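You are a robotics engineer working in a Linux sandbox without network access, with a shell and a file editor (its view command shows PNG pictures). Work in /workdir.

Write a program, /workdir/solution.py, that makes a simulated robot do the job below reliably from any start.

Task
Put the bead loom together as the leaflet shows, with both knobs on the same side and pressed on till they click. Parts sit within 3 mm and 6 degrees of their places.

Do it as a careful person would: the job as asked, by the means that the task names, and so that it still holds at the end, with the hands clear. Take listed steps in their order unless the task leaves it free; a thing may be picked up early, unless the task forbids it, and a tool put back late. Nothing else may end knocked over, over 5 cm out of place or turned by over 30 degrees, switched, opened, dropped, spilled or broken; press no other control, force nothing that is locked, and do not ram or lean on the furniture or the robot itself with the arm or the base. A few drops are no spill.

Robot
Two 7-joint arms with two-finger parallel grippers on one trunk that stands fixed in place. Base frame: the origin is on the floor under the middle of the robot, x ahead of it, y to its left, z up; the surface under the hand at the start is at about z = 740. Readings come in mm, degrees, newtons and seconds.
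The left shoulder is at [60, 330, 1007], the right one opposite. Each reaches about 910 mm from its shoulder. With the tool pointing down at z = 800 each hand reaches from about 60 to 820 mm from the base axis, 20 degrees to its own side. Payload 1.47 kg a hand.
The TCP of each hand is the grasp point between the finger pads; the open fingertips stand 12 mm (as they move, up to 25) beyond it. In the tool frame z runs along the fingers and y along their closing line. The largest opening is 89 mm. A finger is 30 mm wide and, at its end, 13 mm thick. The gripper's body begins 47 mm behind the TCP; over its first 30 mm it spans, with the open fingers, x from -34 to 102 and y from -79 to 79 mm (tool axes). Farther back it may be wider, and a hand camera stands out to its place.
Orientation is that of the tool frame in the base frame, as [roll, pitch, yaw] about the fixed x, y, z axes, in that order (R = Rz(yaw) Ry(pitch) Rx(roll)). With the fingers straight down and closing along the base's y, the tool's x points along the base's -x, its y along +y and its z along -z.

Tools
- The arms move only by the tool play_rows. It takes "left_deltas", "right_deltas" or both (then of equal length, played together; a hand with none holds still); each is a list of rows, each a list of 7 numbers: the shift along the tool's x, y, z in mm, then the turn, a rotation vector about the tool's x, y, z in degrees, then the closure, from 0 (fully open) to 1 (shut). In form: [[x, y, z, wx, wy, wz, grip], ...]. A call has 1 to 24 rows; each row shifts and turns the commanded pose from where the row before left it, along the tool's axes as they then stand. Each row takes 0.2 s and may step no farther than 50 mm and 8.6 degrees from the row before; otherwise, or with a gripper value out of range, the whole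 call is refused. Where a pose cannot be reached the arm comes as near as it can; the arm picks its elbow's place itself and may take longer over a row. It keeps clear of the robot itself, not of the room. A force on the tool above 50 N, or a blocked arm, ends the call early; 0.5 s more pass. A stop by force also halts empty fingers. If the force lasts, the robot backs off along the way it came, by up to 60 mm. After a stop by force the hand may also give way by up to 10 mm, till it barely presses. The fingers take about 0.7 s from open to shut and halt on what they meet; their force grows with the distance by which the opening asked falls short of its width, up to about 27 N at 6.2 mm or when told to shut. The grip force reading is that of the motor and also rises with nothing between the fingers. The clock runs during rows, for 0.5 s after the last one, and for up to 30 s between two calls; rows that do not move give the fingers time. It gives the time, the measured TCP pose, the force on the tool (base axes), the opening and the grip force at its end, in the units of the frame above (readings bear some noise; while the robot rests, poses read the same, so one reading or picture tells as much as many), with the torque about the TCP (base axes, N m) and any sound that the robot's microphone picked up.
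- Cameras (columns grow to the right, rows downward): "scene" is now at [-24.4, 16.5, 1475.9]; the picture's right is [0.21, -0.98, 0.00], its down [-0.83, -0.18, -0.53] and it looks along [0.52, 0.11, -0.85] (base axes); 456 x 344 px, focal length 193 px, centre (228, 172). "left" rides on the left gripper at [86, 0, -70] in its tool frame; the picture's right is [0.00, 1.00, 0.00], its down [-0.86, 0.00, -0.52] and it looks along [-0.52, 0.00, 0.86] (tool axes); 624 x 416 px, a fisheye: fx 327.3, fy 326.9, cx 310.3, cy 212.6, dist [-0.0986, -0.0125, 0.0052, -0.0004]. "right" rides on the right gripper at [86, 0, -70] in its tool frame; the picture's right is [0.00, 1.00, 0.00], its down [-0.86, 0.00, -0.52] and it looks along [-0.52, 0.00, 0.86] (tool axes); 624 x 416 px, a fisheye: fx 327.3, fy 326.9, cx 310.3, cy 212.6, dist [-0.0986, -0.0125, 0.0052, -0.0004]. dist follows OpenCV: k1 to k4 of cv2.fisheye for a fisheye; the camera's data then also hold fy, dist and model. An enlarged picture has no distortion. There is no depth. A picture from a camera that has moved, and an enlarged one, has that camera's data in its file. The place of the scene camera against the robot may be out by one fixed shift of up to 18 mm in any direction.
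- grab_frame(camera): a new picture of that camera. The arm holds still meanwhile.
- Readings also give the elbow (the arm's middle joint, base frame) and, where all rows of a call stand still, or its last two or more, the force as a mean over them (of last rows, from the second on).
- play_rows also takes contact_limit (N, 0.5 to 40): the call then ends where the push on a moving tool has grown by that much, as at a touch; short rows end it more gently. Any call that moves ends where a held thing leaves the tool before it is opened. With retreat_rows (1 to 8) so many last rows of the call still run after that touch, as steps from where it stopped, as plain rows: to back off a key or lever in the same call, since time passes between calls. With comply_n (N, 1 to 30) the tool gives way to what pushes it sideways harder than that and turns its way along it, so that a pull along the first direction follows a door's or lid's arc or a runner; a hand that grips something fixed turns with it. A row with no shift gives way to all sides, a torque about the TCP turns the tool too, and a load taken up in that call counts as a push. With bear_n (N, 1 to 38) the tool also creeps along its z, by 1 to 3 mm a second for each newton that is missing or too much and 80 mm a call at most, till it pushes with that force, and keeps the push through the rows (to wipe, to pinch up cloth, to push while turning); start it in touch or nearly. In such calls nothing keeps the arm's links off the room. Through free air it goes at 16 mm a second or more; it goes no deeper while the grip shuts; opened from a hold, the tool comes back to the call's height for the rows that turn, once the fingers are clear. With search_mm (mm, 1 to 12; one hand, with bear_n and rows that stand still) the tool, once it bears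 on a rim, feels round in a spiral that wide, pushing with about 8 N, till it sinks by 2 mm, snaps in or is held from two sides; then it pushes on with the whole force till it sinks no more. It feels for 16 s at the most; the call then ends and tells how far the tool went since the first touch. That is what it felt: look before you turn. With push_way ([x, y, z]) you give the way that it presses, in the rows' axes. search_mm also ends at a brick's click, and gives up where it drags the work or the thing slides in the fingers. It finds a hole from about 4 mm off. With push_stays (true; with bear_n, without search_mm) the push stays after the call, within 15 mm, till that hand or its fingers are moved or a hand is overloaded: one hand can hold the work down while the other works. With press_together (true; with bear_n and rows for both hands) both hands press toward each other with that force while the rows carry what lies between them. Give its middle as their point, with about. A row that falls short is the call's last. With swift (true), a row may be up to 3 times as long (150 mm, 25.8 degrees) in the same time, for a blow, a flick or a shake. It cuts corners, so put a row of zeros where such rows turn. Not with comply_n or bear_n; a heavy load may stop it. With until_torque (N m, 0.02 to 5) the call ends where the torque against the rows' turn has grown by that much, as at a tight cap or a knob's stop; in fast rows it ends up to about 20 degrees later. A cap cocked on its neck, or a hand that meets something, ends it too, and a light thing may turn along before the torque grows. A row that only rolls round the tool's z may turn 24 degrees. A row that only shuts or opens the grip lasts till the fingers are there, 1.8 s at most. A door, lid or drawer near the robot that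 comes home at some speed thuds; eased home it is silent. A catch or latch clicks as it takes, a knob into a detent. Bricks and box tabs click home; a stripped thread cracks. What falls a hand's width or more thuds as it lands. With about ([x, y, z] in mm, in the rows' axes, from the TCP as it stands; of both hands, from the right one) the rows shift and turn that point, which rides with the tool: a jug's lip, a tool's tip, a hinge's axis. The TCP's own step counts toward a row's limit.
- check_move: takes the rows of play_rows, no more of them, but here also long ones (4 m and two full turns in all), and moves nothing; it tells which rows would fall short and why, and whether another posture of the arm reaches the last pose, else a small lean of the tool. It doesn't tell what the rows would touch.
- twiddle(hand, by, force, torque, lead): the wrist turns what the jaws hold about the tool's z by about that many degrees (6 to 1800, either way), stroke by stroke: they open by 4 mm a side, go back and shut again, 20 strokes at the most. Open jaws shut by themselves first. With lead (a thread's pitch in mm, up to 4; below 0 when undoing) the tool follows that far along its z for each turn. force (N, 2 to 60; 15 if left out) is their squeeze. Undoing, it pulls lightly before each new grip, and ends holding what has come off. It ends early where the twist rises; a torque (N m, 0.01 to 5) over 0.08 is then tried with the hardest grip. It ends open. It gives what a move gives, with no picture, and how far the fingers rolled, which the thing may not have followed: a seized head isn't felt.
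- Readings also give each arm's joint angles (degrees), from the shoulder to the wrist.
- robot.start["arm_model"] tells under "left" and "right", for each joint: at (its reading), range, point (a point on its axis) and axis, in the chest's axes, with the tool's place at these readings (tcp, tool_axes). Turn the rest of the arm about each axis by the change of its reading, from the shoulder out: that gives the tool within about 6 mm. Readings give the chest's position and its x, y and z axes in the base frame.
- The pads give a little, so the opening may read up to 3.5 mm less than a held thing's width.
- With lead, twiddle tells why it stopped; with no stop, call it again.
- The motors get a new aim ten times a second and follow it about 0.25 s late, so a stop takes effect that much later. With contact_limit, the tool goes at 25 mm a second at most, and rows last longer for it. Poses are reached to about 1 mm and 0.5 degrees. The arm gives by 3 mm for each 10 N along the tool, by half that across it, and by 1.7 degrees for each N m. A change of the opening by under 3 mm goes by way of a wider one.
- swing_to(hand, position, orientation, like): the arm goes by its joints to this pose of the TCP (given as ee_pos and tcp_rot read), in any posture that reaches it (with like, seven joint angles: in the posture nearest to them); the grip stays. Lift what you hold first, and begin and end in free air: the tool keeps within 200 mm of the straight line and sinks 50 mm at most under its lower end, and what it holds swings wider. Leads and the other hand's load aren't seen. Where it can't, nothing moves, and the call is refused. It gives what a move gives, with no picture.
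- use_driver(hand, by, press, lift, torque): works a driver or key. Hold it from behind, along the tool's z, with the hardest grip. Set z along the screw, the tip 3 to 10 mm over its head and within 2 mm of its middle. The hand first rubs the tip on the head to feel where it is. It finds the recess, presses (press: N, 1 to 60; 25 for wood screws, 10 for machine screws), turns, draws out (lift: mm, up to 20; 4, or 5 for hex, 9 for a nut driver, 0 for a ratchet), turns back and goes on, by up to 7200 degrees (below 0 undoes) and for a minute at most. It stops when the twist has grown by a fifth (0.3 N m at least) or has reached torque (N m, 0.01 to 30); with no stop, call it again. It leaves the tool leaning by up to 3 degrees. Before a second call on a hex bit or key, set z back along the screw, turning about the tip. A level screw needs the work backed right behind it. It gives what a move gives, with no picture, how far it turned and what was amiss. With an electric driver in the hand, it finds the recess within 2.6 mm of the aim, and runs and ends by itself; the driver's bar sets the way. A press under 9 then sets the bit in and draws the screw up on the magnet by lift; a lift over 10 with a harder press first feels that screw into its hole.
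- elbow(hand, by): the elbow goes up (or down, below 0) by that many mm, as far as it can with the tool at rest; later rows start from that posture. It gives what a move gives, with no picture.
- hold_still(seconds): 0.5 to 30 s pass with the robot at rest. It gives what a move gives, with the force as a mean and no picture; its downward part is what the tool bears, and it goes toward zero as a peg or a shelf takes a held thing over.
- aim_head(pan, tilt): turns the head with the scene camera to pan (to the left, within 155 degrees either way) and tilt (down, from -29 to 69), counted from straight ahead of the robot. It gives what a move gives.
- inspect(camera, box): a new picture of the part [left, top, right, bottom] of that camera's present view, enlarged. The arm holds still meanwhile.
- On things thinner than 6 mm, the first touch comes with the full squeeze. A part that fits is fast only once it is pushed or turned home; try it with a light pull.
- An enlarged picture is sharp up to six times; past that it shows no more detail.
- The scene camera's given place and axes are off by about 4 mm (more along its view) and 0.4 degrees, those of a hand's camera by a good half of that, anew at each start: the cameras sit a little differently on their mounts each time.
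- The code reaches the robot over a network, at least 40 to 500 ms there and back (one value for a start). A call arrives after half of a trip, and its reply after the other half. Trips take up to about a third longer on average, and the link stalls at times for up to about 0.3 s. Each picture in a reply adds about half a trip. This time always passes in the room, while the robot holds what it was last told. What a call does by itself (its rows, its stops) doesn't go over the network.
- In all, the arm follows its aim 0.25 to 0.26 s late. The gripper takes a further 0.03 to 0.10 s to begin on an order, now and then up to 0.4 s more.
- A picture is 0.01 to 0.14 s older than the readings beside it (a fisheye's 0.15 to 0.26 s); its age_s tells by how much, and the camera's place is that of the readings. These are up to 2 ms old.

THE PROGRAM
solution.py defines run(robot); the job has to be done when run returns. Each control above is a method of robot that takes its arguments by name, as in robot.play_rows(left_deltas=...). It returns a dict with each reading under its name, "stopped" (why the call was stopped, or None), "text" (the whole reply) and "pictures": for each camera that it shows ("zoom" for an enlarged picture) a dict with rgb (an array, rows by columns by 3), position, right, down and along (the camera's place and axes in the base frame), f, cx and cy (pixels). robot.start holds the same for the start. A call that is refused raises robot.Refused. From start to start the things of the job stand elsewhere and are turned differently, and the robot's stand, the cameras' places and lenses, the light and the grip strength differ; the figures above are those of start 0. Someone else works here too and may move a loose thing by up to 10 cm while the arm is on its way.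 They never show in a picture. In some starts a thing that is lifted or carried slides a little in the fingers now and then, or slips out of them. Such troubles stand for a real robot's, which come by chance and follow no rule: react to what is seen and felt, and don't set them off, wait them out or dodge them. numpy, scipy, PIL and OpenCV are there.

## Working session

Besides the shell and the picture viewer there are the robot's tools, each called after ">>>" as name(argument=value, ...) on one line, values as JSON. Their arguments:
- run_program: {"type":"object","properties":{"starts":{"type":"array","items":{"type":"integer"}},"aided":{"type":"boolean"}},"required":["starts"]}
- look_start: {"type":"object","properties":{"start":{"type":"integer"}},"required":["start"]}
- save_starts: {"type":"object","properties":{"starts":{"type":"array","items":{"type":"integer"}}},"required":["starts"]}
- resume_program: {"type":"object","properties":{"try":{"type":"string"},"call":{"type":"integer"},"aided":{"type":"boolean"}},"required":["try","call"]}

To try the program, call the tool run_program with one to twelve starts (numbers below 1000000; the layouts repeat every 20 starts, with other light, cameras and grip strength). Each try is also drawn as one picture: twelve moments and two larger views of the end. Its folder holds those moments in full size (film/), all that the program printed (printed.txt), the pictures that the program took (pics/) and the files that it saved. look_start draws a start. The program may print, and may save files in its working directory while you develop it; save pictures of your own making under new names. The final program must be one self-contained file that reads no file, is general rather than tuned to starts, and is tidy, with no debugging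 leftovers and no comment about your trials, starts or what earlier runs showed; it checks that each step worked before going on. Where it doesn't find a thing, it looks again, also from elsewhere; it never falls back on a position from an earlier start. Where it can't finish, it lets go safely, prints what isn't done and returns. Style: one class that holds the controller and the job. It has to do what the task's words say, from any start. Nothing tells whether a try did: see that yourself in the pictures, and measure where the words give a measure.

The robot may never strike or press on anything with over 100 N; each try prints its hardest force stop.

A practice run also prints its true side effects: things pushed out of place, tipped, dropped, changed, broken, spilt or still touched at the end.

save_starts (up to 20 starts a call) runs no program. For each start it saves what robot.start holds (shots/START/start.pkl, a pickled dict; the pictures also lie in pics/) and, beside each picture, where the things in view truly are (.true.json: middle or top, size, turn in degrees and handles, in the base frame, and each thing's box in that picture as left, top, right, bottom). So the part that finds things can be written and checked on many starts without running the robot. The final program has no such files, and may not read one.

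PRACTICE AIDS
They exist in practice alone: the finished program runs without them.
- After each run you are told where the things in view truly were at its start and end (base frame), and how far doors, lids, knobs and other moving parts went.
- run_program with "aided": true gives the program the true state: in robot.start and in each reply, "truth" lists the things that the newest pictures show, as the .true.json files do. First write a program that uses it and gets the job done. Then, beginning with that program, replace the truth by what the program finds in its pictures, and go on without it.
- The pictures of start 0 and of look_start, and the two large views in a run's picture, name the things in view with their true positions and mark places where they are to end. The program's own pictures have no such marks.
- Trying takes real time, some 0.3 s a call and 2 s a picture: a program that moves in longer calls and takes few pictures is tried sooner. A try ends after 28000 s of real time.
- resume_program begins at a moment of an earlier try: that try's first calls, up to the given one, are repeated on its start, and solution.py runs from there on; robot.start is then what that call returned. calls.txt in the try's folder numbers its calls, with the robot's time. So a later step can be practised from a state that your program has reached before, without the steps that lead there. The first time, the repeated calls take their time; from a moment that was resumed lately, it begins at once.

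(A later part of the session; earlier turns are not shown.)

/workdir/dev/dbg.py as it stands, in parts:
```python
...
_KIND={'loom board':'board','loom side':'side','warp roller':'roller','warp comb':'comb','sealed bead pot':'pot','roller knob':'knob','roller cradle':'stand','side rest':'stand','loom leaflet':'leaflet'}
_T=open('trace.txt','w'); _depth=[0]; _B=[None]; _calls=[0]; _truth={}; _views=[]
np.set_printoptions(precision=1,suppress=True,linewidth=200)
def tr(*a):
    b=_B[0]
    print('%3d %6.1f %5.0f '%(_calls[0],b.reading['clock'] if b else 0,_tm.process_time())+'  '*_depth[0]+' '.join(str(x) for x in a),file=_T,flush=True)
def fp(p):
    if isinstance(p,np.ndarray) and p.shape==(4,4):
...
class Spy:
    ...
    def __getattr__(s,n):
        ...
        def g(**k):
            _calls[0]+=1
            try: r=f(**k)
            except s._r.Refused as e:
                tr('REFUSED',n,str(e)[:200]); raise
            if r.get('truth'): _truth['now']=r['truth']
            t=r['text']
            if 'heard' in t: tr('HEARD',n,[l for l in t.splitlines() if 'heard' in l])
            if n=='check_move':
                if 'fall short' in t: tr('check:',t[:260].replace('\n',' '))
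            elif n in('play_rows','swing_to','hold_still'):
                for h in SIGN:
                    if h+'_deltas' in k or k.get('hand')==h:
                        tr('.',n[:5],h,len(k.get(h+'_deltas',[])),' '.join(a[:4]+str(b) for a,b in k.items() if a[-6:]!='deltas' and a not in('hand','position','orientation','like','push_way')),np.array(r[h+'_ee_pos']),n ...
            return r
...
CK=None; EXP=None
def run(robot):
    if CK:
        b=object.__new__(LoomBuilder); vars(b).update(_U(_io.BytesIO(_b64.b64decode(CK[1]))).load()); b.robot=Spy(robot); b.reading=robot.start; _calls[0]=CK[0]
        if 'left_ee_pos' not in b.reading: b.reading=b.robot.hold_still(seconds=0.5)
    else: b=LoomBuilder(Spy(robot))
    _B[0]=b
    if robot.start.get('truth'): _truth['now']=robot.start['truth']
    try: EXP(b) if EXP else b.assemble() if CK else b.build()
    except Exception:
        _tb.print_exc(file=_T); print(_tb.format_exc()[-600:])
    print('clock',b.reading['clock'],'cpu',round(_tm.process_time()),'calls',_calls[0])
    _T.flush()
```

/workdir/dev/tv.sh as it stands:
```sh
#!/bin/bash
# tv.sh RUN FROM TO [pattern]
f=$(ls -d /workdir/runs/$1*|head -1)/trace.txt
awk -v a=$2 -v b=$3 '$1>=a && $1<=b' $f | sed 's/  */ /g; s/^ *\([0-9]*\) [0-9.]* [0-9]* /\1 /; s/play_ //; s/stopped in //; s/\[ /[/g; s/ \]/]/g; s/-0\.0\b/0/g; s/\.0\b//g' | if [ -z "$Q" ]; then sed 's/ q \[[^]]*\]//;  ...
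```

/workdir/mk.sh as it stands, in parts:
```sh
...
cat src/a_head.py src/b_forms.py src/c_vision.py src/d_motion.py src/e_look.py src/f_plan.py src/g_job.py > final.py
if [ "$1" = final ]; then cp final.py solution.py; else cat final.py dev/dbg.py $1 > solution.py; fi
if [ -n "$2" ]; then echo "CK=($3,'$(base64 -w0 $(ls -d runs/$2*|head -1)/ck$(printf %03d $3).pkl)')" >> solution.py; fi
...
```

```bash
cd /workdir; python - <<'E'
s=open('dev/dbg.py').read()
s=s.replace("""            _calls[0]+=1
            try""","""            _calls[0]+=1
            if _tm.process_time()>450 or _calls[0]-(CK[0] if CK else 0)>_CAP[0]: raise KeyboardInterrupt('cap')
            try""")
s=s.replace("_T=open(","_CAP=[750]\n_T=open(")
s=s.replace("except Exception:\n        _tb","except BaseException:\n        _tb")
s=s.replace("def tr(*a):\n","def tr(*a):\n    if _tm.process_time()>500 and _CAP[0]>0:\n        _CAP[0]=0; raise KeyboardInterrupt('cpu')\n")
open('dev/dbg.py','w').write(s)
E
ls runs; W=230 dev/tv.sh 020_start0 262 345
```

```text
002_start1
003_start17
004_start0
005_start0
006_start0
007_start0
008_start0
009_start0
010_start0
011_start1
012_start1
013_start0
013_start16
013_start19
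013_start2
013_start4
013_start7
014_start0
014_start1
014_start2
014_start3
014_start4
014_start5
014_start6
014_start7
014_start8
014_start9
015_start2
016_start2
017_start4
017_start7
018_start4
019_start4
020_start0
020_start16
020_start4
020_start7
262 . left 1 [441.1 69. 793.6] [-180. 14.9 67.2] F [0.7 0.3 0.7] w 24.5 kr49.8 kr48.8 [375, 10]
263 . left 5 [445.9 80.6 837.2] [-180. 14.8 67.3] F [0.1 0.1 0.4] w 24.5 
264 < shoot view#58 
264 > measure board<375.3 10.3 740.1|-0.1 0.1 -112.9> [view#58]
264 fit fit(0.93,239)<375 9.9 740.1|-0.1 0 -112.6>
264 < measure True board<375 9.9 740.1|-0.1 0 -112.6>err[0. -0.1 0.1] yaw -113/-112.6 tilt 0
264 > measure knob<378.6 137.9 791|89.9 -15 -112.6> [view#58] [2,2,0.50,1..]
264 fit fit(0.90,56)<380.5 137.5 791.5|89.8 -15 -112.6>
264 < measure True knob<380.5 137.5 791.5|89.8 -15 -112.6>err[0.2 -0. 0.5] yaw 67/-112.6 tilt 90
264 < is_home True 
264 > advance slot:comb<90.3 0 58|0 0 90>
264 < is_home False 
264 < is_home False 
264 > pairing [slot:comb<90.3 0 58|0 0 90>,slot:comb<-90.3 0 58|0 0 90>]
264 < direct_plan plan(left,0.6,w12,grip<0 0 36.2|180 0 180>,<551.5 387.2 776.2|-180 0 -44.8> <340.3 -73.5 834.2|-180 0.1 -22.6>) 
264 < direct_plan plan(left,0.6,w12,grip<0 0 36.2|180 0 180>,<551.5 387.2 776.2|-180 0 -44.8> <409.8 93.2 834.3|-180 0.1 -22.6>) 
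264 < direct_plan plan(left,0.6,w12,grip<0 0 36.2|180 0 180>,<537.5 276.1 776.2|-180 0 -65.3> <340.3 -73.5 834.2|-180 0.1 -22.6>) 
264 < direct_plan plan(left,0.7,w12,grip<0 0 36.2|180 0 180>,<537.5 276.1 776.2|-180 0 -65.3> <409.8 93.2 834.3|-180 0.1 -22.6>) 
264 < pairing [[comb<551.5 387.3 740|0 0 135.2>,comb<537.5 276.2 740|0 0 114.7>],1.35] 
264 < direct_plan plan(left,0.6,w12,grip<0 0 36.2|180 0 180>,<551.5 387.2 776.2|-180 0 -44.8> <340.3 -73.5 834.2|-180 0.1 -22.6>) 
264 > park right
266 . right 24 [331.7 71.7 993.6] [162.9 37.5 124.8] F [0.3 0.1 0.2] w 44.4 
267 . right 15 [331.5 72.2 993.5] [162.9 37.5 124.8] F [0.3 -0.1 -0.3] w 44.4 
267 ! park the right hand did not arrive (None)
267 ! advance the right hand did not arrive (None)
267 > recover
267 > withdraw left
268 . left 5 [451.1 91. 880.7] [179.9 14.8 67.2] F [0.6 0.2 0.1] w 24.5 
268 > advance slot:comb<90.3 0 58|0 0 90>
268 < is_home False 
268 < is_home False 
268 > pairing [slot:comb<90.3 0 58|0 0 90>,slot:comb<-90.3 0 58|0 0 90>]
268 < direct_plan plan(left,0.6,w12,grip<0 0 36.2|180 0 180>,<551.5 387.2 776.2|-180 0 -44.8> <340.3 -73.5 834.2|-180 0.1 -22.6>) 
268 < direct_plan plan(left,0.6,w12,grip<0 0 36.2|180 0 180>,<551.5 387.2 776.2|-180 0 -44.8> <409.8 93.2 834.3|-180 0.1 -22.6>) 
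268 < direct_plan plan(left,0.6,w12,grip<0 0 36.2|180 0 180>,<537.5 276.1 776.2|-180 0 -65.3> <340.3 -73.5 834.2|-180 0.1 -22.6>) 
268 < direct_plan plan(left,0.7,w12,grip<0 0 36.2|180 0 180>,<537.5 276.1 776.2|-180 0 -65.3> <409.8 93.2 834.3|-180 0.1 -22.6>) 
268 < pairing [[comb<551.5 387.3 740|0 0 135.2>,comb<537.5 276.2 740|0 0 114.7>],1.35] 
268 < direct_plan plan(left,0.6,w12,grip<0 0 36.2|180 0 180>,<551.5 387.2 776.2|-180 0 -44.8> <340.3 -73.5 834.2|-180 0.1 -22.6>) 
268 > park right
268 > grasp left comb<551.5 387.3 740|0 0 135.2> <551.5 387.2 776.2|-180 0 -44.8> 12
269 . left 1 [450.8 91. 880.2] [-180. 14.9 67.2] F [-0.4 0.5 -0.3] w 24.5 kr49.8 kr48.8 [375, 10]
269 > travel left <551.5 387.2 821.2|-180 0 -44.8> [<551.5 387.2 776.2|-180 0 -44.8>]
271 . left 24 [553.3 385.8 821.5] [180. -0.3 -44.8] F [0.2 -0.4 0.5] w 24.5 
272 . left 2 [553.5 385.9 821.6] [180. -0.3 -44.8] F [-0.3 -0.3 -0.2] w 24.5 
272 < travel True 
273 < shoot view#59 
273 > measure comb<551.5 387.3 740|0 0 135.2> [view#59] [8,8,0.10,0.10..] False
273 fit fit(0.96,133)<551.3 387.5 740|0 0 135.2>
273 < measure True comb<551.3 387.5 740|0 0 135.2>err[0.3 -0.5 -0.5] yaw -135/135.2 tilt 0
274 . left 1 [552.1 386.4 814.9] [-180. -0.2 -44.7] F [0.4 0.4 0.3] w 24.5 kr49.8 kr48.8 [375, 10]
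275 . left 13 cont5 [552.1 386.3 776.7] [-180. -0.3 -44.8] F [-1.1 0. 0.1] w 24.5 
276 < shoot view#60 
276 > measure comb<551.3 387.5 740|0 0 135.2> [view#60] [8,8,0.10,0.10..] False
276 fit fit(0.97,130)<551.9 387.7 740|0 0 135.2>
276 < measure True comb<551.9 387.7 740|0 0 135.2>err[0.9 -0.3 -0.5] yaw -135/135.2 tilt 0
277 . swing left 0 [551.8 387.5 776.7] [180. -0.3 -44.7] F [-0.1 -0.2 -0.3] w 24.5 
278 . left 1 [551.9 387.5 775.5] [180. -0.3 -44.7] F [-0.6 -0.2 -0.6] w 12.2 kr49.8 kr48.8 [375, 10]
278 < grasp <-0.1 0 35.5|180 -0.3 180> 
279 . left 2 [551.9 387.7 788.1] [180. -0.3 -44.7] F [0.2 0.5 -0.1] w 12.2 
279 > check_hold left
280 < shoot view#61 
280 fit fit(0.96,74)<551.7 387.8 752.7|0 0.1 135.3>
280 fit fit(0.96,74)<551.5 388 752.4|0 0.3 135.3>
280 < check_hold view#61 <-0.5 0.1 35.4|180 0.2 180>err[-0.4 -0.1 0.2] yaw -135/135.3 tilt 0
280 > advance slot:comb<90.3 0 58|0 0 90>
280 < direct_plan plan(left,0.3,w12,grip<-0.3 -0.1 35.4|180 -0.2 180>,<340.7 -73.6 833.4|-180 -0.2 -22.7>) 
280 > place left slot:comb<90.3 0 58|0 0 90>
280 < direct_plan plan(left,0.3,w12,grip<-0.3 -0.1 35.4|180 -0.2 180>,<340.7 -73.6 833.4|-180 -0.2 -22.7>) 
280 > park right
280 > travel left <340.7 -73.6 867.4|-180 -0.2 -22.7> [<340.7 -73.6 833.4|-180 -0.2 -22.7>]
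281 check: left hand would fall short: row 13 (row 13: the arm would meet the other arm; short by 7 mm and 0 degrees; no clear posture reaches the last pose from here; it does with the tool turned by [-6, 14, 0] degrees about the 
283 . left 24 [505.5 70.3 862.8] [180. -0.2 -29.7] F [-0.2 1.2 -0.3] w 12.2 
284 . left 21 [341.1 -73.6 868.4] [180. 0.3 -22.9] F [0.8 0.2 0.2] w 12.2 
284 < travel True 
284 > check_hold left board<375 9.9 740.1|-0.1 0 -112.6>
285 < shoot view#62 
285 fit fit(0.92,74)<340.6 -73.5 832.9|0 -0.6 157.1>
285 fit fit(0.91,72)<340.3 -73.3 833.1|0 -1.5 157>
285 < check_hold view#62 <-0.3 0.1 35.5|-180 0.3 -180>err[-0.3 -0.5 0.4] yaw -113/157.1 tilt 1
285 > measure board<375 9.9 740.1|-0.1 0 -112.6> [view#62]
285 fit fit(0.87,232)<375.2 9.8 740.1|-0.1 0 -112.9>
285 fit fit(0.87,243)<377.2 9.4 740.1|-0.1 0 -113.1>
285 fit fit(0.77,217)<371.4 11.7 740.1|-0.1 0 -113.1>
285 fit fit(0.92,214)<374.9 10.5 740.1|-0.1 0 -112.9>
285 fit fit(0.87,240)<376.1 9.6 740.1|-0.1 0 -112.4>
285 < measure True board<375.2 9.8 740.1|-0.1 0 -112.9>err[0.2 -0.3 0.1] yaw -113/-112.9 tilt 0
286 . left 2 [339.6 -73.5 860.3] [180. 0.3 -22.9] F [0.9 -0.2 -0.3] w 12.2 
287 REFUSED swing_to it found no way there; nothing moved
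287 > insert left slot:comb<90.3 0 58|0 0 90>
288 . left 20 cont3 [338.7 -73. 851.6] [-179.7 -0.1 -23.] F [0.8 1.1 -0.4] w 12.2 STOP row 7 (left hand): the force on the tool changed by as much as w 
288 > wiggle left slot:comb<90.3 0 58|0 0 90> 3
289 . left 24 bear3 [339.5 -73.1 841.6] [179.9 0.1 -22.8] F [-1. -1.1 2.1] w 12.2 
290 . left 7 cont3 [339.5 -72.9 841.7] [180. 0. -22.8] F [-0.6 0. 0.4] w 12.2 STOP row 3 (left hand): the force on the tool changed by as much as w 
290 > wiggle left slot:comb<90.3 0 58|0 0 90> 3
291 . left 24 bear3 [338.6 -72.9 841.5] [180. 0.1 -22.8] F [0.4 0. 3.] w 12.2 
291 < insert False 
292 . left 6 [338.6 -72.7 864.1] [180. -0.1 -22.8] F [0.1 0.3 -0.1] w 12.2 
292 > check_hold left board<375.2 9.8 740.1|-0.1 0 -112.9>
293 < shoot view#63 
293 fit fit(0.91,75)<338.6 -72.9 828.3|0 -0.2 157.2>
293 fit fit(0.94,74)<338.2 -72.7 827.7|0 -0.9 157>
293 < check_hold view#63 <0 0.2 35.8|-180 0.3 -180>err[0.6 0.1 0.8] yaw -113/157.2 tilt 0
293 > measure board<375.2 9.8 740.1|-0.1 0 -112.9> [view#63]
293 fit fit(0.92,221)<375.1 9.1 740.1|-0.1 0 -112.9>
293 < measure True board<375.1 9.1 740.1|-0.1 0 -112.9>err[-0.9 -0.9 0.1] yaw -113/-112.9 tilt 0
294 . left 1 [339.8 -73.7 860.4] [180. 0. -22.8] F [-0.5 -0.1 -0.1] w 12.2 kr50.2 kr48.8 [376, 10]
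295 . swing left 0 [340.5 -73.3 855.5] [180. 0. -22.8] F [-0.4 0. -0.4] w 12.2 
295 > insert left slot:comb<90.3 0 58|0 0 90>
296 . left 16 cont3 [340.2 -73.8 841.7] [180. 0. -22.8] F [0.7 0.5 -0.3] w 12.2 STOP row 12 (left hand): the force on the tool changed by as much as 
296 > wiggle left slot:comb<90.3 0 58|0 0 90> 3
297 . left 24 bear3 [339.9 -73.6 841.6] [179.9 0.1 -22.8] F [-0.6 -0.9 2.4] w 12.2 
298 . left 7 cont3 [340.1 -73.5 841.6] [-180. 0. -22.8] F [0.4 0.1 0.9] w 12.2 STOP row 3 (left hand): the force on the tool changed by as much as w 
298 > wiggle left slot:comb<90.3 0 58|0 0 90> 3
299 . left 24 bear3 [339.2 -73.3 841.7] [-180. 0.1 -22.8] F [-0.3 -0.7 2.7] w 12.2 
299 < insert False 
300 . left 6 [338.8 -73.6 862.7] [-180. 0. -22.8] F [-0.3 -0.2 -0.3] w 12.2 
300 > check_hold left board<375.1 9.1 740.1|-0.1 0 -112.9>
301 < shoot view#64 
301 fit fit(0.91,74)<338.5 -73.6 827.1|0 -0.3 157.2>
301 fit fit(0.94,74)<338.3 -73.5 826.7|0 -1 157.1>
301 < check_hold view#64 <-0.2 0.1 35.6|-180 0.3 -180>err[0.6 0.4 -0.4] yaw -113/157.2 tilt 0
301 > measure board<375.1 9.1 740.1|-0.1 0 -112.9> [view#64]
301 fit fit(0.94,217)<374.8 8.7 740.1|-0.1 0 -112.6>
301 < measure True board<374.8 8.7 740.1|-0.1 0 -112.6>err[-0.2 -0.4 0.1] yaw -113/-112.6 tilt 0
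302 . left 2 [342.3 -75.3 859.5] [-179.7 -0.5 -22.8] F [0.8 0.9 0.7] w 12.2 
303 . swing left 0 [341.4 -74.7 855.4] [-180. -0.1 -22.7] F [-0.5 0.6 0.4] w 12.2 
303 > insert left slot:comb<90.3 0 58|0 0 90>
304 . left 16 cont3 [342. -75.3 842.1] [-180. -0.1 -22.8] F [0.6 -0.5 0.5] w 12.2 STOP row 11 (left hand): the force on the tool changed by as much as 
304 > wiggle left slot:comb<90.3 0 58|0 0 90> 3
305 . left 24 bear3 [341.8 -75.4 842.] [-179.9 -0.2 -22.7] F [0.3 1.1 0.7] w 12.2 
306 . left 7 cont3 [341.9 -75.7 842.1] [180. -0.1 -22.8] F [-1. 0.3 0.6] w 12.2 STOP row 3 (left hand): the force on the tool changed by as much as w 
306 > wiggle left slot:comb<90.3 0 58|0 0 90> 3
307 . left 24 bear3 [342.1 -74.9 842.] [179.9 -0.3 -22.8] F [0.5 -1.2 2.6] w 12.2 
307 < insert False 
308 . left 6 [341.6 -75. 863.] [-180. -0.1 -22.8] F [-0.1 -0.3 0.2] w 12.2 
308 > check_hold left board<374.8 8.7 740.1|-0.1 0 -112.6>
309 < shoot view#65 
309 fit fit(0.95,76)<341.3 -75.1 827.5|0 -0.2 157.2>
309 fit fit(0.94,76)<340.9 -75 827.1|0 -1 157>
309 < check_hold view#65 <-0.3 0.2 35.5|-180 0.3 -180>err[0.4 -0.1 -0.] yaw -113/157.2 tilt 0
309 > measure board<374.8 8.7 740.1|-0.1 0 -112.6> [view#65]
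309 fit fit(0.94,243)<375.2 8.4 740.1|-0.1 0 -112.6>
309 < measure True board<375.2 8.4 740.1|-0.1 0 -112.6>err[0.2 -0.6 0.1] yaw -113/-112.6 tilt 0
310 . left 1 [339.1 -74.4 858.5] [-180. -0.1 -22.3] F [0.4 -0.1 0.1] w 12.2 kr49.8 kr49.8 [375, 9]
311 . swing left 0 [339.7 -74.3 856.] [-179.9 -0.1 -22.7] F [-0.2 0.5 -0.7] w 12.2 
311 > insert left slot:comb<90.3 0 58|0 0 90>
312 . left 17 cont3 [339.8 -74.6 844.1] [-179.9 -0.1 -22.8] F [-0.5 -0.4 -0.3] w 12.2 STOP row 11 (left hand): the force on the tool changed by as much as 
312 > wiggle left slot:comb<90.3 0 58|0 0 90> 3
313 . left 24 bear3 [339.3 -74.8 833.9] [-180. -0.2 -22.8] F [-0.5 0. 3.1] w 12.2 
314 . left 2 cont3 [339.8 -74.9 833.9] [180. -0.3 -22.7] F [1. 0.4 0.6] w 12.2 STOP row 2 (left hand): the force on the tool changed by as much as w 
314 < insert True 
314 > withdraw left
315 . left 1 [339.7 -74.9 833.8] [180. -0.3 -22.7] F [0.1 0.2 0.8] w 25 kr49.8 kr49.8 [375, 8]
316 . left 5 [340.3 -75.3 878.8] [180. -0.3 -22.7] F [0.4 0. -1.] w 25 
317 < shoot view#66 
317 > measure board<375.2 8.4 740.1|-0.1 0 -112.6> [view#66]
317 fit fit(0.94,229)<375 7.9 740.1|-0.1 0 -112.7>
317 < measure True board<375 7.9 740.1|-0.1 0 -112.7>err[-0. -0.1 0.1] yaw -113/-112.7 tilt 0
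317 > measure comb<340.2 -75.5 798|0 -0.1 157.3> [view#66] [2,2,0.50,1..]
317 fit fit(0.68,130)<339.4 -75.2 798.1|-0.1 -0.4 157.3>
317 fit fit(0.60,130)<342.7 -76.6 798.2|-0.1 -0.6 157.7>
317 fit fit(0.77,130)<338.1 -74.7 797.9|-0.1 0.2 157.4>
317 < measure True comb<338.1 -74.7 797.9|-0.1 0.2 157.4>err[-0.9 0.3 -0.6] yaw -113/157.4 tilt 0
317 < is_home True 
317 > advance slot:comb<-90.3 0 58|0 0 90>
317 < is_home False 
317 > pairing [slot:comb<-90.3 0 58|0 0 90>]
317 < direct_plan plan(left,0.7,w12,grip<0 0 36.2|180 0 180>,<537.5 276.1 776.2|-180 0 -65.3> <409.9 91.1 834.3|-180 0.1 -22.7>) 
317 < pairing [[comb<537.5 276.2 740|0 0 114.7>],0.79] 
317 < direct_plan plan(left,0.7,w12,grip<0 0 36.2|180 0 180>,<537.5 276.1 776.2|-180 0 -65.3> <409.9 91.1 834.3|-180 0.1 -22.7>) 
317 > park right
317 > grasp left comb<537.5 276.2 740|0 0 114.7> <537.5 276.1 776.2|-180 0 -65.3> 12
318 . left 1 [340.3 -75.1 878.5] [180. -0.3 -22.7] F [0.5 -0.5 0.2] w 25 kr49.8 kr49.8 [375, 8]
318 > travel left <537.5 276.1 821.2|-180 0 -65.3> [<537.5 276.1 776.2|-180 0 -65.3>]
320 . left 24 [535.8 275. 842.2] [180. -0.1 -65.2] F [0.2 0.2 -0.7] w 25 
321 . left 3 [535.2 275.8 821.7] [180. -0.1 -65.1] F [-0.8 -0.7 0.5] w 25 
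321 < travel True 
322 < shoot view#67 
322 > measure comb<537.5 276.2 740|0 0 114.7> [view#67] [8,8,0.10,0.10..] False
322 fit fit(0.98,134)<537.4 276.2 740|0 0 114.6>
322 < measure True comb<537.4 276.2 740|0 0 114.6>err[0.4 -0.8 -0.5] yaw 25/114.6 tilt 0
323 . left 1 [535.6 276.4 814.8] [180. -0.1 -65.1] F [-0.5 -0.2 -1.1] w 25 kr49.8 kr49.8 [375, 8]
324 . left 13 cont5 [536.9 276.9 777.] [180. -0.1 -65.1] F [0.9 -0.3 0.8] w 25 
325 < shoot view#68 
325 > measure comb<537.4 276.2 740|0 0 114.6> [view#68] [8,8,0.10,0.10..] False
325 fit fit(0.98,130)<537.3 276.4 740|0 0 114.7>
325 < measure True comb<537.3 276.4 740|0 0 114.7>err[0.3 -0.6 -0.5] yaw 25/114.7 tilt 0
326 . swing left 0 [537.3 276.1 776.3] [180. -0.1 -65.1] F [0.6 -0.2 -0.9] w 25 
327 . left 1 [537.3 276.3 776.3] [180. -0.1 -65.1] F [-0.3 0.2 0.] w 12.2 kr49.8 kr49.8 [375, 8]
327 < grasp <-0.1 0 36.3|180 -0.1 180> 
328 . left 2 [538.5 276.5 788.3] [180. -0.1 -65.2] F [-1.4 0.5 1.6] w 12.2 
328 > check_hold left
329 < shoot view#69 
329 fit fit(0.96,72)<538.5 276.5 751.8|0 0 114.8>
329 fit fit(0.96,72)<538.2 277.2 750.9|0 -0.4 114.8>
329 < check_hold view#69 <0 0 36.5|-180 0.1 -180>err[0.5 -0.5 0.3] yaw 25/114.8 tilt 0
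329 > advance slot:comb<-90.3 0 58|0 0 90>
329 < direct_plan plan(left,0.2,w12,grip<0 0 36.5|-180 -0.1 -180>,<409.9 91.1 834.6|-180 0 -22.7>) 
329 > place left slot:comb<-90.3 0 58|0 0 90>
329 < direct_plan plan(left,0.2,w12,grip<0 0 36.5|-180 -0.1 -180>,<409.9 91.1 834.6|-180 0 -22.7>) 
329 > park right
329 > travel left <409.9 91 868.6|-180 0 -22.7> [<409.9 91.1 834.6|-180 0 -22.7>]
330 check: left hand would fall short: row 15 (row 15: the arm would meet the other arm; short by 25 mm and 0 degrees; no clear posture reaches the last pose from here; it does with the tool turned by [-14, 6, 0] degrees about the
331 check: left hand would fall short: row 21 (row 21: the arm would meet the other arm; short by 24 mm and 0 degrees; no clear posture reaches the last pose from here; it does with the tool turned by [-14, 6, 0] degrees about the
331 > park left
333 . left 21 [400.3 459.9 1020.6] [179.9 0.3 0.] F [-0.7 0. -1.] w 12.2 
334 REFUSED swing_to it found no way there; nothing moved
335 check: left hand would fall short: row 23 (row 23: the arm would meet the other arm; short by 29 mm and 0 degrees; no clear posture reaches the last pose from here; it does with the tool turned by [-14, 6, 0] degrees about the
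336 check: left hand would fall short: row 15 (row 15: the arm would meet the other arm; short by 26 mm and 0 degrees; no clear posture reaches the last pose from here; it does with the tool turned by [-14, 6, 0] degrees about the
336 < travel False 
336 ! place there is no way to carry the comb
336 ! advance there is no way to carry the comb
336 > recover
336 > advance slot:comb<-90.3 0 58|0 0 90>
336 < direct_plan plan(left,2.1,w12,grip<0 0 36.5|-180 -0.1 -180>,<409.9 91.1 834.6|180 -0.2 157.3>) 
336 > place left slot:comb<-90.3 0 58|0 0 90>
336 < direct_plan plan(left,2.1,w12,grip<0 0 36.5|-180 -0.1 -180>,<409.9 91.1 834.6|180 -0.2 157.3>) 
336 > park right
336 > travel left <409.9 91.1 868.6|180 -0.2 157.3> [<409.9 91.1 834.6|180 -0.2 157.3>]
337 check: left hand would fall short: row 19 (row 19: the arm would meet the other arm; short by 20 mm and 0 degrees; no clear posture reaches the last pose from here; it does with the tool turned by [-28, 12, 0] degrees about th
338 check: left hand would fall short: row 19 (row 19: the arm would meet the other arm; short by 20 mm and 0 degrees; no clear posture reaches the last pose from here; it does with the tool turned by [-28, 12, 0] degrees about th
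338 > park left
339 REFUSED swing_to it found no way there; nothing moved
340 check: left hand would fall short: row 19 (row 19: the arm would meet the other arm; short by 20 mm and 0 degrees; no clear posture reaches the last pose from here; it does with the tool turned by [-28, 12, 0] degrees about th
341 check: left hand would fall short: row 19 (row 19: the arm would meet the other arm; short by 20 mm and 0 degrees; no clear posture reaches the last pose from here; it does with the tool turned by [-28, 12, 0] degrees about th
341 < travel False 
341 ! place there is no way to carry the comb
341 ! advance there is no way to carry the comb
341 > recover
341 > advance slot:comb<-90.3 0 58|0 0 90>
341 < direct_plan plan(left,2.7,w12,grip<0 0 36.5|-180 -0.1 -180>,<409.9 91.1 834.6|-180 0 -22.7>) 
341 > place left slot:comb<-90.3 0 58|0 0 90>
341 < direct_plan plan(left,2.7,w12,grip<0 0 36.5|-180 -0.1 -180>,<409.9 91.1 834.6|-180 0 -22.7>) 
341 > park right
341 > travel left <409.9 91 868.6|-180 0 -22.7> [<409.9 91.1 834.6|-180 0 -22.7>]
342 check: left hand would fall short: row 23 (row 23: the arm would meet the other arm; short by 29 mm and 0 degrees; no clear posture reaches the last pose from here; it does with the tool turned by [-14, 6, 0] degrees about the
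343 check: left hand would fall short: row 15 (row 15: the arm would meet the other arm; short by 26 mm and 0 degrees; no clear posture reaches the last pose from here; it does with the tool turned by [-14, 6, 0] degrees about the
343 > park left
344 REFUSED swing_to it found no way there; nothing moved
345 check: left hand would fall short: row 23 (row 23: the arm would meet the other arm; short by 29 mm and 0 degrees; no clear posture reaches the last pose from here; it does with the tool turned by [-14, 6, 0] degrees about the
```

```bash
cd /workdir; ls runs/020_start0 | grep -v pkl; sed -n 240,270p runs/020_start0/calls.txt | cut -c1-200; Q=1 W=260 dev/tv.sh 020_start0 236 268 '^[0-9]* \. \|park\|check\|stead\|travel'
```

```text
pics
printed.txt
solution.py
trace.txt
236 . right 2 [608.1 -203.2 781.4] [-179.7 -44.9 -64.3] F [1.1 -0.4 -0.2] w 31.4 q [51, 40, -27, 106, -40, 47, 123] T [-2, 0, -2] 
236 > check_hold right
237 < check_hold view#52 <-16.5 0.3 25.6|-139.2 20.7 -112.3>err[-0.3 -0. -0.4] yaw 149/55.9 tilt 0
237 > park left
237 > travel right <325.7 157.7 797.1|159.1 43.1 142.5> [<350.5 147.2 797.1|159.1 43.1 142.5>]
239 . right 24 [480.8 -40.5 792.9] [172.6 -4.6 32.9] F [0.8 0.5 -0.1] w 31.4 q [25, 21, 11, 122, -21, 34, 20] T [0, 3, 1] 
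240 . right 24 [347.4 129.9 866.3] [162.5 36.5 128.2] F [-0.3 0. 0.3] w 31.4 q [50, 27, 26, 106, -56, 70, -29] T [4, -2, 0] 
241 . right 8 [326.5 157.6 796.5] [159.1 43.1 142.5] F [-0.1 0.2 0.] w 31.4 q [56, 34, 24, 110, -74, 64, -24] T [-5, 2, 0] 
241 < travel True 
241 > check_hold right
242 < check_hold view#53 <-16.4 -0.1 25.6|-139.2 20.7 -112.2>err[0.2 -0. 0.2] yaw 68/-112.8 tilt 90
242 > steady left slot:knob<46 0 0|0 90 0> [[ns,<349.6 169 784.2|159.1 43.1 142.5>],[ns,<337.8 141 776.1|-159.1 -43.1 -37.5>],[ns,<325.7 157.7 797.1|159.1 43.1 142.5>],[ns,<353.7 147.5 790.9|89.9 -14.9 -112.9>]..]
243 . left 1 [400.3 459.8 1020.5] [179.8 -0.2 -0.2] F [0.7 -0.1 -0.1] w 26 q [12, -26, -28, 130, -12, 73, -10] T [-1, -2, 3] kr48.8 [376, 10]
243 > travel left <446 79 837.7|-180 15 67.6> [<441.6 68.2 794.2|-180 15 67.6>]
245 . left 24 [446.9 77.5 836.4] [-179.9 14.9 67.7] F [0. -0.5 0.] w 26 q [27, 9, 1, 130, 23, 42, 79] T [-2, 2, 3] 
246 . left 2 [446.8 77.7 836.6] [-179.9 14.9 67.7] F [0.6 -0.3 0.] w 26 q [27, 9, 1, 130, 23, 42, 79] T [0, 2, 0] 
246 < travel True 
248 . left 1 [444.3 77.1 829.3] [-179.9 14.9 67.2] F [-0.8 -0.3 0.3] w 26 q [27, 10, 1, 130, 23, 40, 78] T [1, -2, -1] kr48.8 [376, 10]
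249 . left 13 cont5 [441. 68.9 792.5] [-179.9 14.9 67.2] F [0.8 0.3 -0.3] w 26 q [28, 15, 2, 131, 26, 35, 76] T [-2, -1, 0] 
251 . swing left 0 [441. 69.1 793.6] [180. 14.9 67.2] F [0.4 -0.2 0.] w 26 q [28, 15, 2, 131, 25, 35, 76] T [3, 2, -4] 
252 . left 1 [441.2 69. 793.7] [180. 14.9 67.2] F [-0.2 0.1 -0.4] w 11.9 q [28, 15, 2, 131, 25, 35, 76] T [-4, 3, 4] kr49.8 [376, 10]
253 > check_hold right
254 < check_hold view#57 <-16.4 -0.1 25.7|-139.2 20.7 -112.2>err[0.2 0.1 0.3] yaw 68/-112.8 tilt 90
255 . right 2 [334.7 156.5 797.4] [159.1 43.1 142.5] F [0.4 -0.1 -0.6] w 31.4 q [55, 34, 24, 110, -74, 63, -24] T [-1, -4, 3] 
256 . swing right 0 [337.3 154.6 797.1] [159.2 43.1 142.5] F [0.1 -1.1 0.2] w 31.4 q [54, 34, 23, 110, -75, 63, -24] T [-1, 1, 1] 
257 . right 10 cont5 [350.7 148.2 797.5] [159.1 43.1 142.5] F [-0.5 0.6 0.] w 31.4 q [53, 34, 23, 111, -76, 61, -25] T [-2, -1, 3] 
258 . right 1 [351.1 147.8 797.5] [159.2 43.1 142.6] F [-2. 1.7 -0.6] w 31.4 q [53, 33, 23, 111, -76, 61, -25] T [1, -1, 1] kr49.8 kr50.7 [376, 10]
259 . right 1 [352.4 147.3 797.4] [159.1 43.1 142.4] F [-3. -0.4 1.3] w 31.4 q [53, 34, 23, 111, -76, 61, -25] T [-6, -1, -6] kr49.8 kr49.8 [376, 10]
260 . right 1 [353.4 147.7 796.4] [159.1 43.1 142.4] F [-0.1 -0.9 0.1] w 44.4 q [53, 34, 22, 111, -76, 61, -25] T [2, 0, 0] kr49.8 kr48.8 [376, 10]
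261 . right 5 [320.7 152.6 828.1] [159.1 43.1 142.4] F [0.4 0.3 1.] w 44.4 q [55, 29, 25, 112, -71, 65, -26] T [4, 0, -3] 
262 . left 1 [441.1 69. 793.6] [-180. 14.9 67.2] F [0.7 0.3 0.7] w 24.5 q [28, 15, 2, 131, 25, 35, 76] T [-2, 1, 1] kr49.8 kr48.8 [375, 10]
263 . left 5 [445.9 80.6 837.2] [-180. 14.8 67.3] F [0.1 0.1 0.4] w 24.5 q [27, 9, 1, 130, 22, 42, 78] T [3, 2, 3] 
264 > park right
266 . right 24 [331.7 71.7 993.6] [162.9 37.5 124.8] F [0.3 0.1 0.2] w 44.4 q [47, 7, 28, 111, -44, 78, -40] T [1, -1, -2] 
267 . right 15 [331.5 72.2 993.5] [162.9 37.5 124.8] F [0.3 -0.1 -0.3] w 44.4 q [47, 7, 28, 111, -44, 79, -40] T [0, -3, 2] 
267 ! park the right hand did not arrive (None)
268 . left 5 [451.1 91. 880.7] [179.9 14.8 67.2] F [0.6 0.2 0.1] w 24.5 q [26, 4, 0, 128, 20, 49, 80] T [0, 1, 2] 
268 > park rightsed: can't read runs/020_start0/calls.txt: No such file or directory
```

```bash
cd /workdir; Q=1 W=260 dev/tv.sh 020_start7 200 220 '^[0-9]* \. \|park\|check\|stead\|travel'; echo; Q=1 W=330 dev/tv.sh 020_start16 255 276 '^[0-9]* \. \|park\|check\|stead\|travel\|plan\|meas\|fit'
```

```text
201 . left 24 [367.5 292. 974.5] [179.8 0.1 -49.9] F [0. 0.4 0.5] w 34.7 q [-34, -40, 34, 144, 22, 72, -64] T [1, -1, -1] 
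202 . left 12 [401.6 460.1 1020.5] [-179.7 0.3 -0.1] F [-0.5 0.5 -1.2] w 34.7 q [-59, -26, 32, 129, 14, 74, -33] T [4, 2, -1] 
203 . right 1 [399.3 -458.7 1020.] [180. 0.1 0.] F [-0.1 -0.1 0.] w 34.2 q [60, -54, -56, 126, -42, 91, 18] T [3, -3, 5] 
203 > travel right <407.3 -381.7 824|-180 15 -0.4> [<395.7 -381.6 780.5|-180 15 -0.4>]
205 . right 15 [406.9 -382.5 824.3] [180. 15.1 -0.2] F [-0.4 0.2 0.7] w 34.2 q [88, -44, -91, 135, -46, 72, 29] T [1, 1, 0] 
205 < travel True 
207 . right 1 [407. -379.3 818.2] [180. 15.1 4.4] F [0.6 0.3 0.1] w 34.2 q [90, -45, -92, 135, -48, 72, 27] T [4, 2, 2] 
208 . right 13 cont5 [396. -379.5 780.8] [180. 15.1 4.3] F [0.5 0.6 0.3] w 34.2 q [92, -46, -98, 138, -53, 68, 29] T [0, 2, -1] 
210 . swing right 0 [397.4 -379.4 780.1] [180. 15. 4.3] F [-1. -0.1 1.] w 34.2 q [92, -45, -98, 138, -52, 67, 28] T [-1, -1, -3] 
211 . right 1 [397.4 -379.4 780.1] [180. 15. 4.3] F [-0.3 0.5 0.] w 21.8 q [92, -45, -98, 138, -52, 67, 28] T [0, -2, 0] 
212 . right 4 [397.2 -379.1 805.6] [180. 15. 4.3] F [0. -0.4 -0.3] w 21.8 q [89, -44, -93, 138, -49, 70, 27] T [-5, 1, -1] 
212 > check_hold right
213 < check_hold view#43 <5 0 18.9|0 -15 -180>err[0.2 0.4 0.] yaw -86/-175.7 tilt 90
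213 > park left
213 > travel right <264.9 105.3 846|-164.6 14.4 -173.7> [<264.9 105.4 810|-164.6 14.4 -173.7>]
215 . right 24 [305.9 -40.5 866.9] [-169.3 14.5 131.] F [0.9 0.5 1.] w 21.8 q [154, -47, -86, 127, -52, 86, -35] T [1, 1, 1] 
216 . right 14 [280.8 43.1 861.] [-166.7 14.4 163.1] F [0. 0.4 0.1] w 21.8 q [175, -55, -91, 118, -62, 93, -53] T [-2, -1, -3] 
216 ! travel the right hand did not arrive (None)
216 > park left
216 > travel right <264.9 105.3 846|-164.6 14.4 -173.7> [<264.9 105.4 810|-164.6 14.4 -173.7>]
217 check: right hand would fall short: row 2, 3, 4, 5, 6, 7, 8 (row 2: joint 1 at its end (1 is at the shoulder); short by 12 mm and 4 degrees; another posture of the arm reaches the last pose)
218 check: right hand would fall short: row 3, 4, 5, 6, 7, 8, 9, 10, 11, 12, 13 (row 3: joint 1 at its end (1 is at the shoulder); short by 21 mm and 2 degrees; another posture of the arm reaches the last pose)
219 check: right hand would fall short: row 2, 3, 4, 5, 6, 7 (row 2: joint 1 at its end (1 is at the shoulder); short by 34 mm and 2 degrees; another posture of the arm reaches the last pose)
219 > park right

255 . left 5 [261. -108.6 837.2] [179.9 15.3 -100.2] F [-0.8 0.2 -0.1] w 25.5 q [36, 26, 36, 109, -24, 66, -15] T [-2, -1, 0] 
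256 > measure board<313.8 -27.6 739.7|-0.1 0.1 -100.4> [view#53]
256 fit fit(0.93,238)<313.6 -27.4 739.7|0 0.1 -100.4>
256 < measure True board<313.6 -27.4 739.7|0 0.1 -100.4>err[-0.4 0.6 -0.3] yaw -100/-100.4 tilt 0
256 > measure knob<337.4 -153.3 790.3|90.2 -75.1 79.5> [view#53] [2,2,0.50,1..]
256 fit fit(0.92,56)<336 -153.4 790.4|89 -75.1 80.1>
256 < measure True knob<336 -153.4 790.4|89 -75.1 80.1>err[-1.2 -0.1 -0.5] yaw 79/80.1 tilt 90
256 < direct_plan plan(left,3.6,w32,grip<5.9 0 29.5|180 -45 180>,<345.5 -241.9 769.3|180 -45 -4.6> <409.9 79.4 795.8|140.8 37.8 -36.9>) 
256 < direct_plan plan(left,3.6,w32,grip<5.9 0 29.5|180 -45 180>,<345.5 -241.9 769.3|180 -45 -4.6> <409.9 79.4 795.8|140.8 37.8 -36.9>) 
256 > park right
258 . right 22 [402.5 -458.4 1020.] [179.7 0.2 0.4] F [0.1 -0.1 -0.2] w 45.2 q [-14, -22, -6, 130, -3, 72, -19] T [-1, 1, -1] 
259 . left 1 [261.2 -108.7 836.9] [179.9 15.3 -100.2] F [-0.1 0.3 0.] w 44.5 q [36, 26, 36, 109, -24, 66, -15] T [0, -1, -3] kr48.8 [314, -28]
259 > travel left <313.8 -239.4 801.1|180 -45 -4.6> [<345.5 -241.9 769.3|180 -45 -4.6>]
260 check: left hand would fall short: row 13, 14, 15 (row 13: the arm would meet the other arm; short by 6 mm and 4 degrees; another posture of the arm reaches the last pose)
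261 check: left hand would fall short: row 14, 15 (row 14: the arm would meet the other arm; short by 21 mm and 5 degrees; another posture of the arm reaches the last pose)
262 check: left hand would fall short: row 10, 11, 12, 13, 14, 15 (row 10: the arm would meet the other arm; short by 5 mm and 2 degrees; another posture of the arm reaches the last pose)
262 < travel False 
263 . left 5 [257.5 -120.5 880.6] [179.9 15.3 -100.3] F [0.9 -0.4 0.1] w 44.5 q [37, 24, 37, 104, -22, 72, -17] T [1, -1, -1] 
263 < direct_plan plan(left,4.9,w32,grip<-5.9 0 29.5|180 45 180>,<345.5 -241.9 769.3|-180 45 175.4> <410.2 80.6 794.8|-125.3 -30.1 134.4>) 
263 < direct_plan plan(left,4.9,w32,grip<-5.9 0 29.5|180 45 180>,<345.5 -241.9 769.3|-180 45 175.4> <410.2 80.6 794.8|-125.3 -30.1 134.4>) 
263 > park right
264 . left 1 [257.7 -120.4 880.5] [179.9 15.3 -100.2] F [-0.6 0.4 0.] w 44.5 q [37, 24, 37, 104, -22, 72, -17] T [1, -2, 1] kr48.8 [314, -28]
264 > travel left <313.8 -239.4 801.1|-180 45 175.4> [<345.5 -241.9 769.3|-180 45 175.4>]
265 check: left hand would fall short: row 15, 16, 17, 18, 19, 20, 21, 22 (row 15: the arm would meet the other arm; short by 6 mm and 3 degrees; another posture of the arm reaches the last pose)
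266 check: left hand would fall short: row 20, 21, 22 (row 20: the arm would meet the other arm; short by 14 mm and 3 degrees; another posture of the arm reaches the last pose)
267 check: left hand would fall short: row 6, 7, 8, 9, 10, 11, 12, 13, 14 (row 6: the arm would meet the other arm; short by 14 mm and 4 degrees; another posture of the arm reaches the last pose)
267 < travel False 
267 < direct_plan plan(right,5.1,w32,grip<5.9 0 29.5|180 -45 180>,<355.2 -246.9 769.3|-180 -45 130.4> <408.9 73.6 795.8|-140.6 37.8 16.3>) 
267 < direct_plan plan(right,5.1,w32,grip<5.9 0 29.5|180 -45 180>,<355.2 -246.9 769.3|-180 -45 130.4> <408.9 73.6 795.8|-140.6 37.8 16.3>) 
267 > park left
269 . left 24 [364. 308.5 982.4] [179.8 3.9 -25.9] F [-0.6 0.4 0.3] w 44.5 q [0, -30, 4, 142, 1, 72, -22] T [0, 0, 3] 
270 . left 11 [402.3 458.3 1019.8] [-179.8 -0.1 -0.2] F [-0.3 -0.1 0.] w 44.5 q [-12, -22, -8, 130, -3, 72, -18] T [0, 3, -2] 
271 . right 1 [402.8 -458.2 1019.8] [179.7 0.3 0.4] F [0. -0.7 0.3] w 45.2 q [-14, -22, -6, 130, -3, 72, -18] T [1, 3, 2] kr48.8 [314, -28]
271 > travel right <375.8 -271.2 801.1|-180 -45 130.4> [<355.2 -246.9 769.3|-180 -45 130.4>]
273 . right 24 [382.5 -315.4 854.5] [179.7 -34.7 99.9] F [-0.3 -0.2 -0.8] w 45.2 q [29, -9, -45, 147, 30, 59, -135] T [3, -1, 3] 
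274 . right 10 [375.7 -271.4 802.3] [-180. -45. 130.1] F [-0.1 -1.2 0.1] w 45.2 q [29, 20, -38, 131, 39, 78, -166] T [-3, 4, 2] 
274 < travel True 
275 > measure knob<351.4 -242.4 739.7|0 0 -79.6> [view#54] [8,8,0.10,0.10..] False
275 fit fit(0.00,56)<351.4 -242.4 739.7|0 0 -79.6>
275 fit fit(0.00,56)<357.4 -242.4 739.7|0 0 -79.6>
275 fit fit(0.00,56)<345.4 -242.4 739.7|0 0 -79.6>
275 fit fit(0.00,56)<351.4 -236.4 739.7|0 0 -79.6>
275 fit fit(0.00,56)<351.4 -248.4 739.7|0 0 -79.6>
275 < measure False knob<351.4 -242.4 739.7|0 0 -79.6>err[35.4 -37.4 -0.3] yaw 158/-79.6 tilt 0
276 . right 5 [397.3 -295.7 834.6] [180. -44.9 130.1] F [0.5 1. 0.] w 45.2 q [26, 20, -40, 125, 35, 84, -165] T [2, 1, 1] 
276 > park left
```

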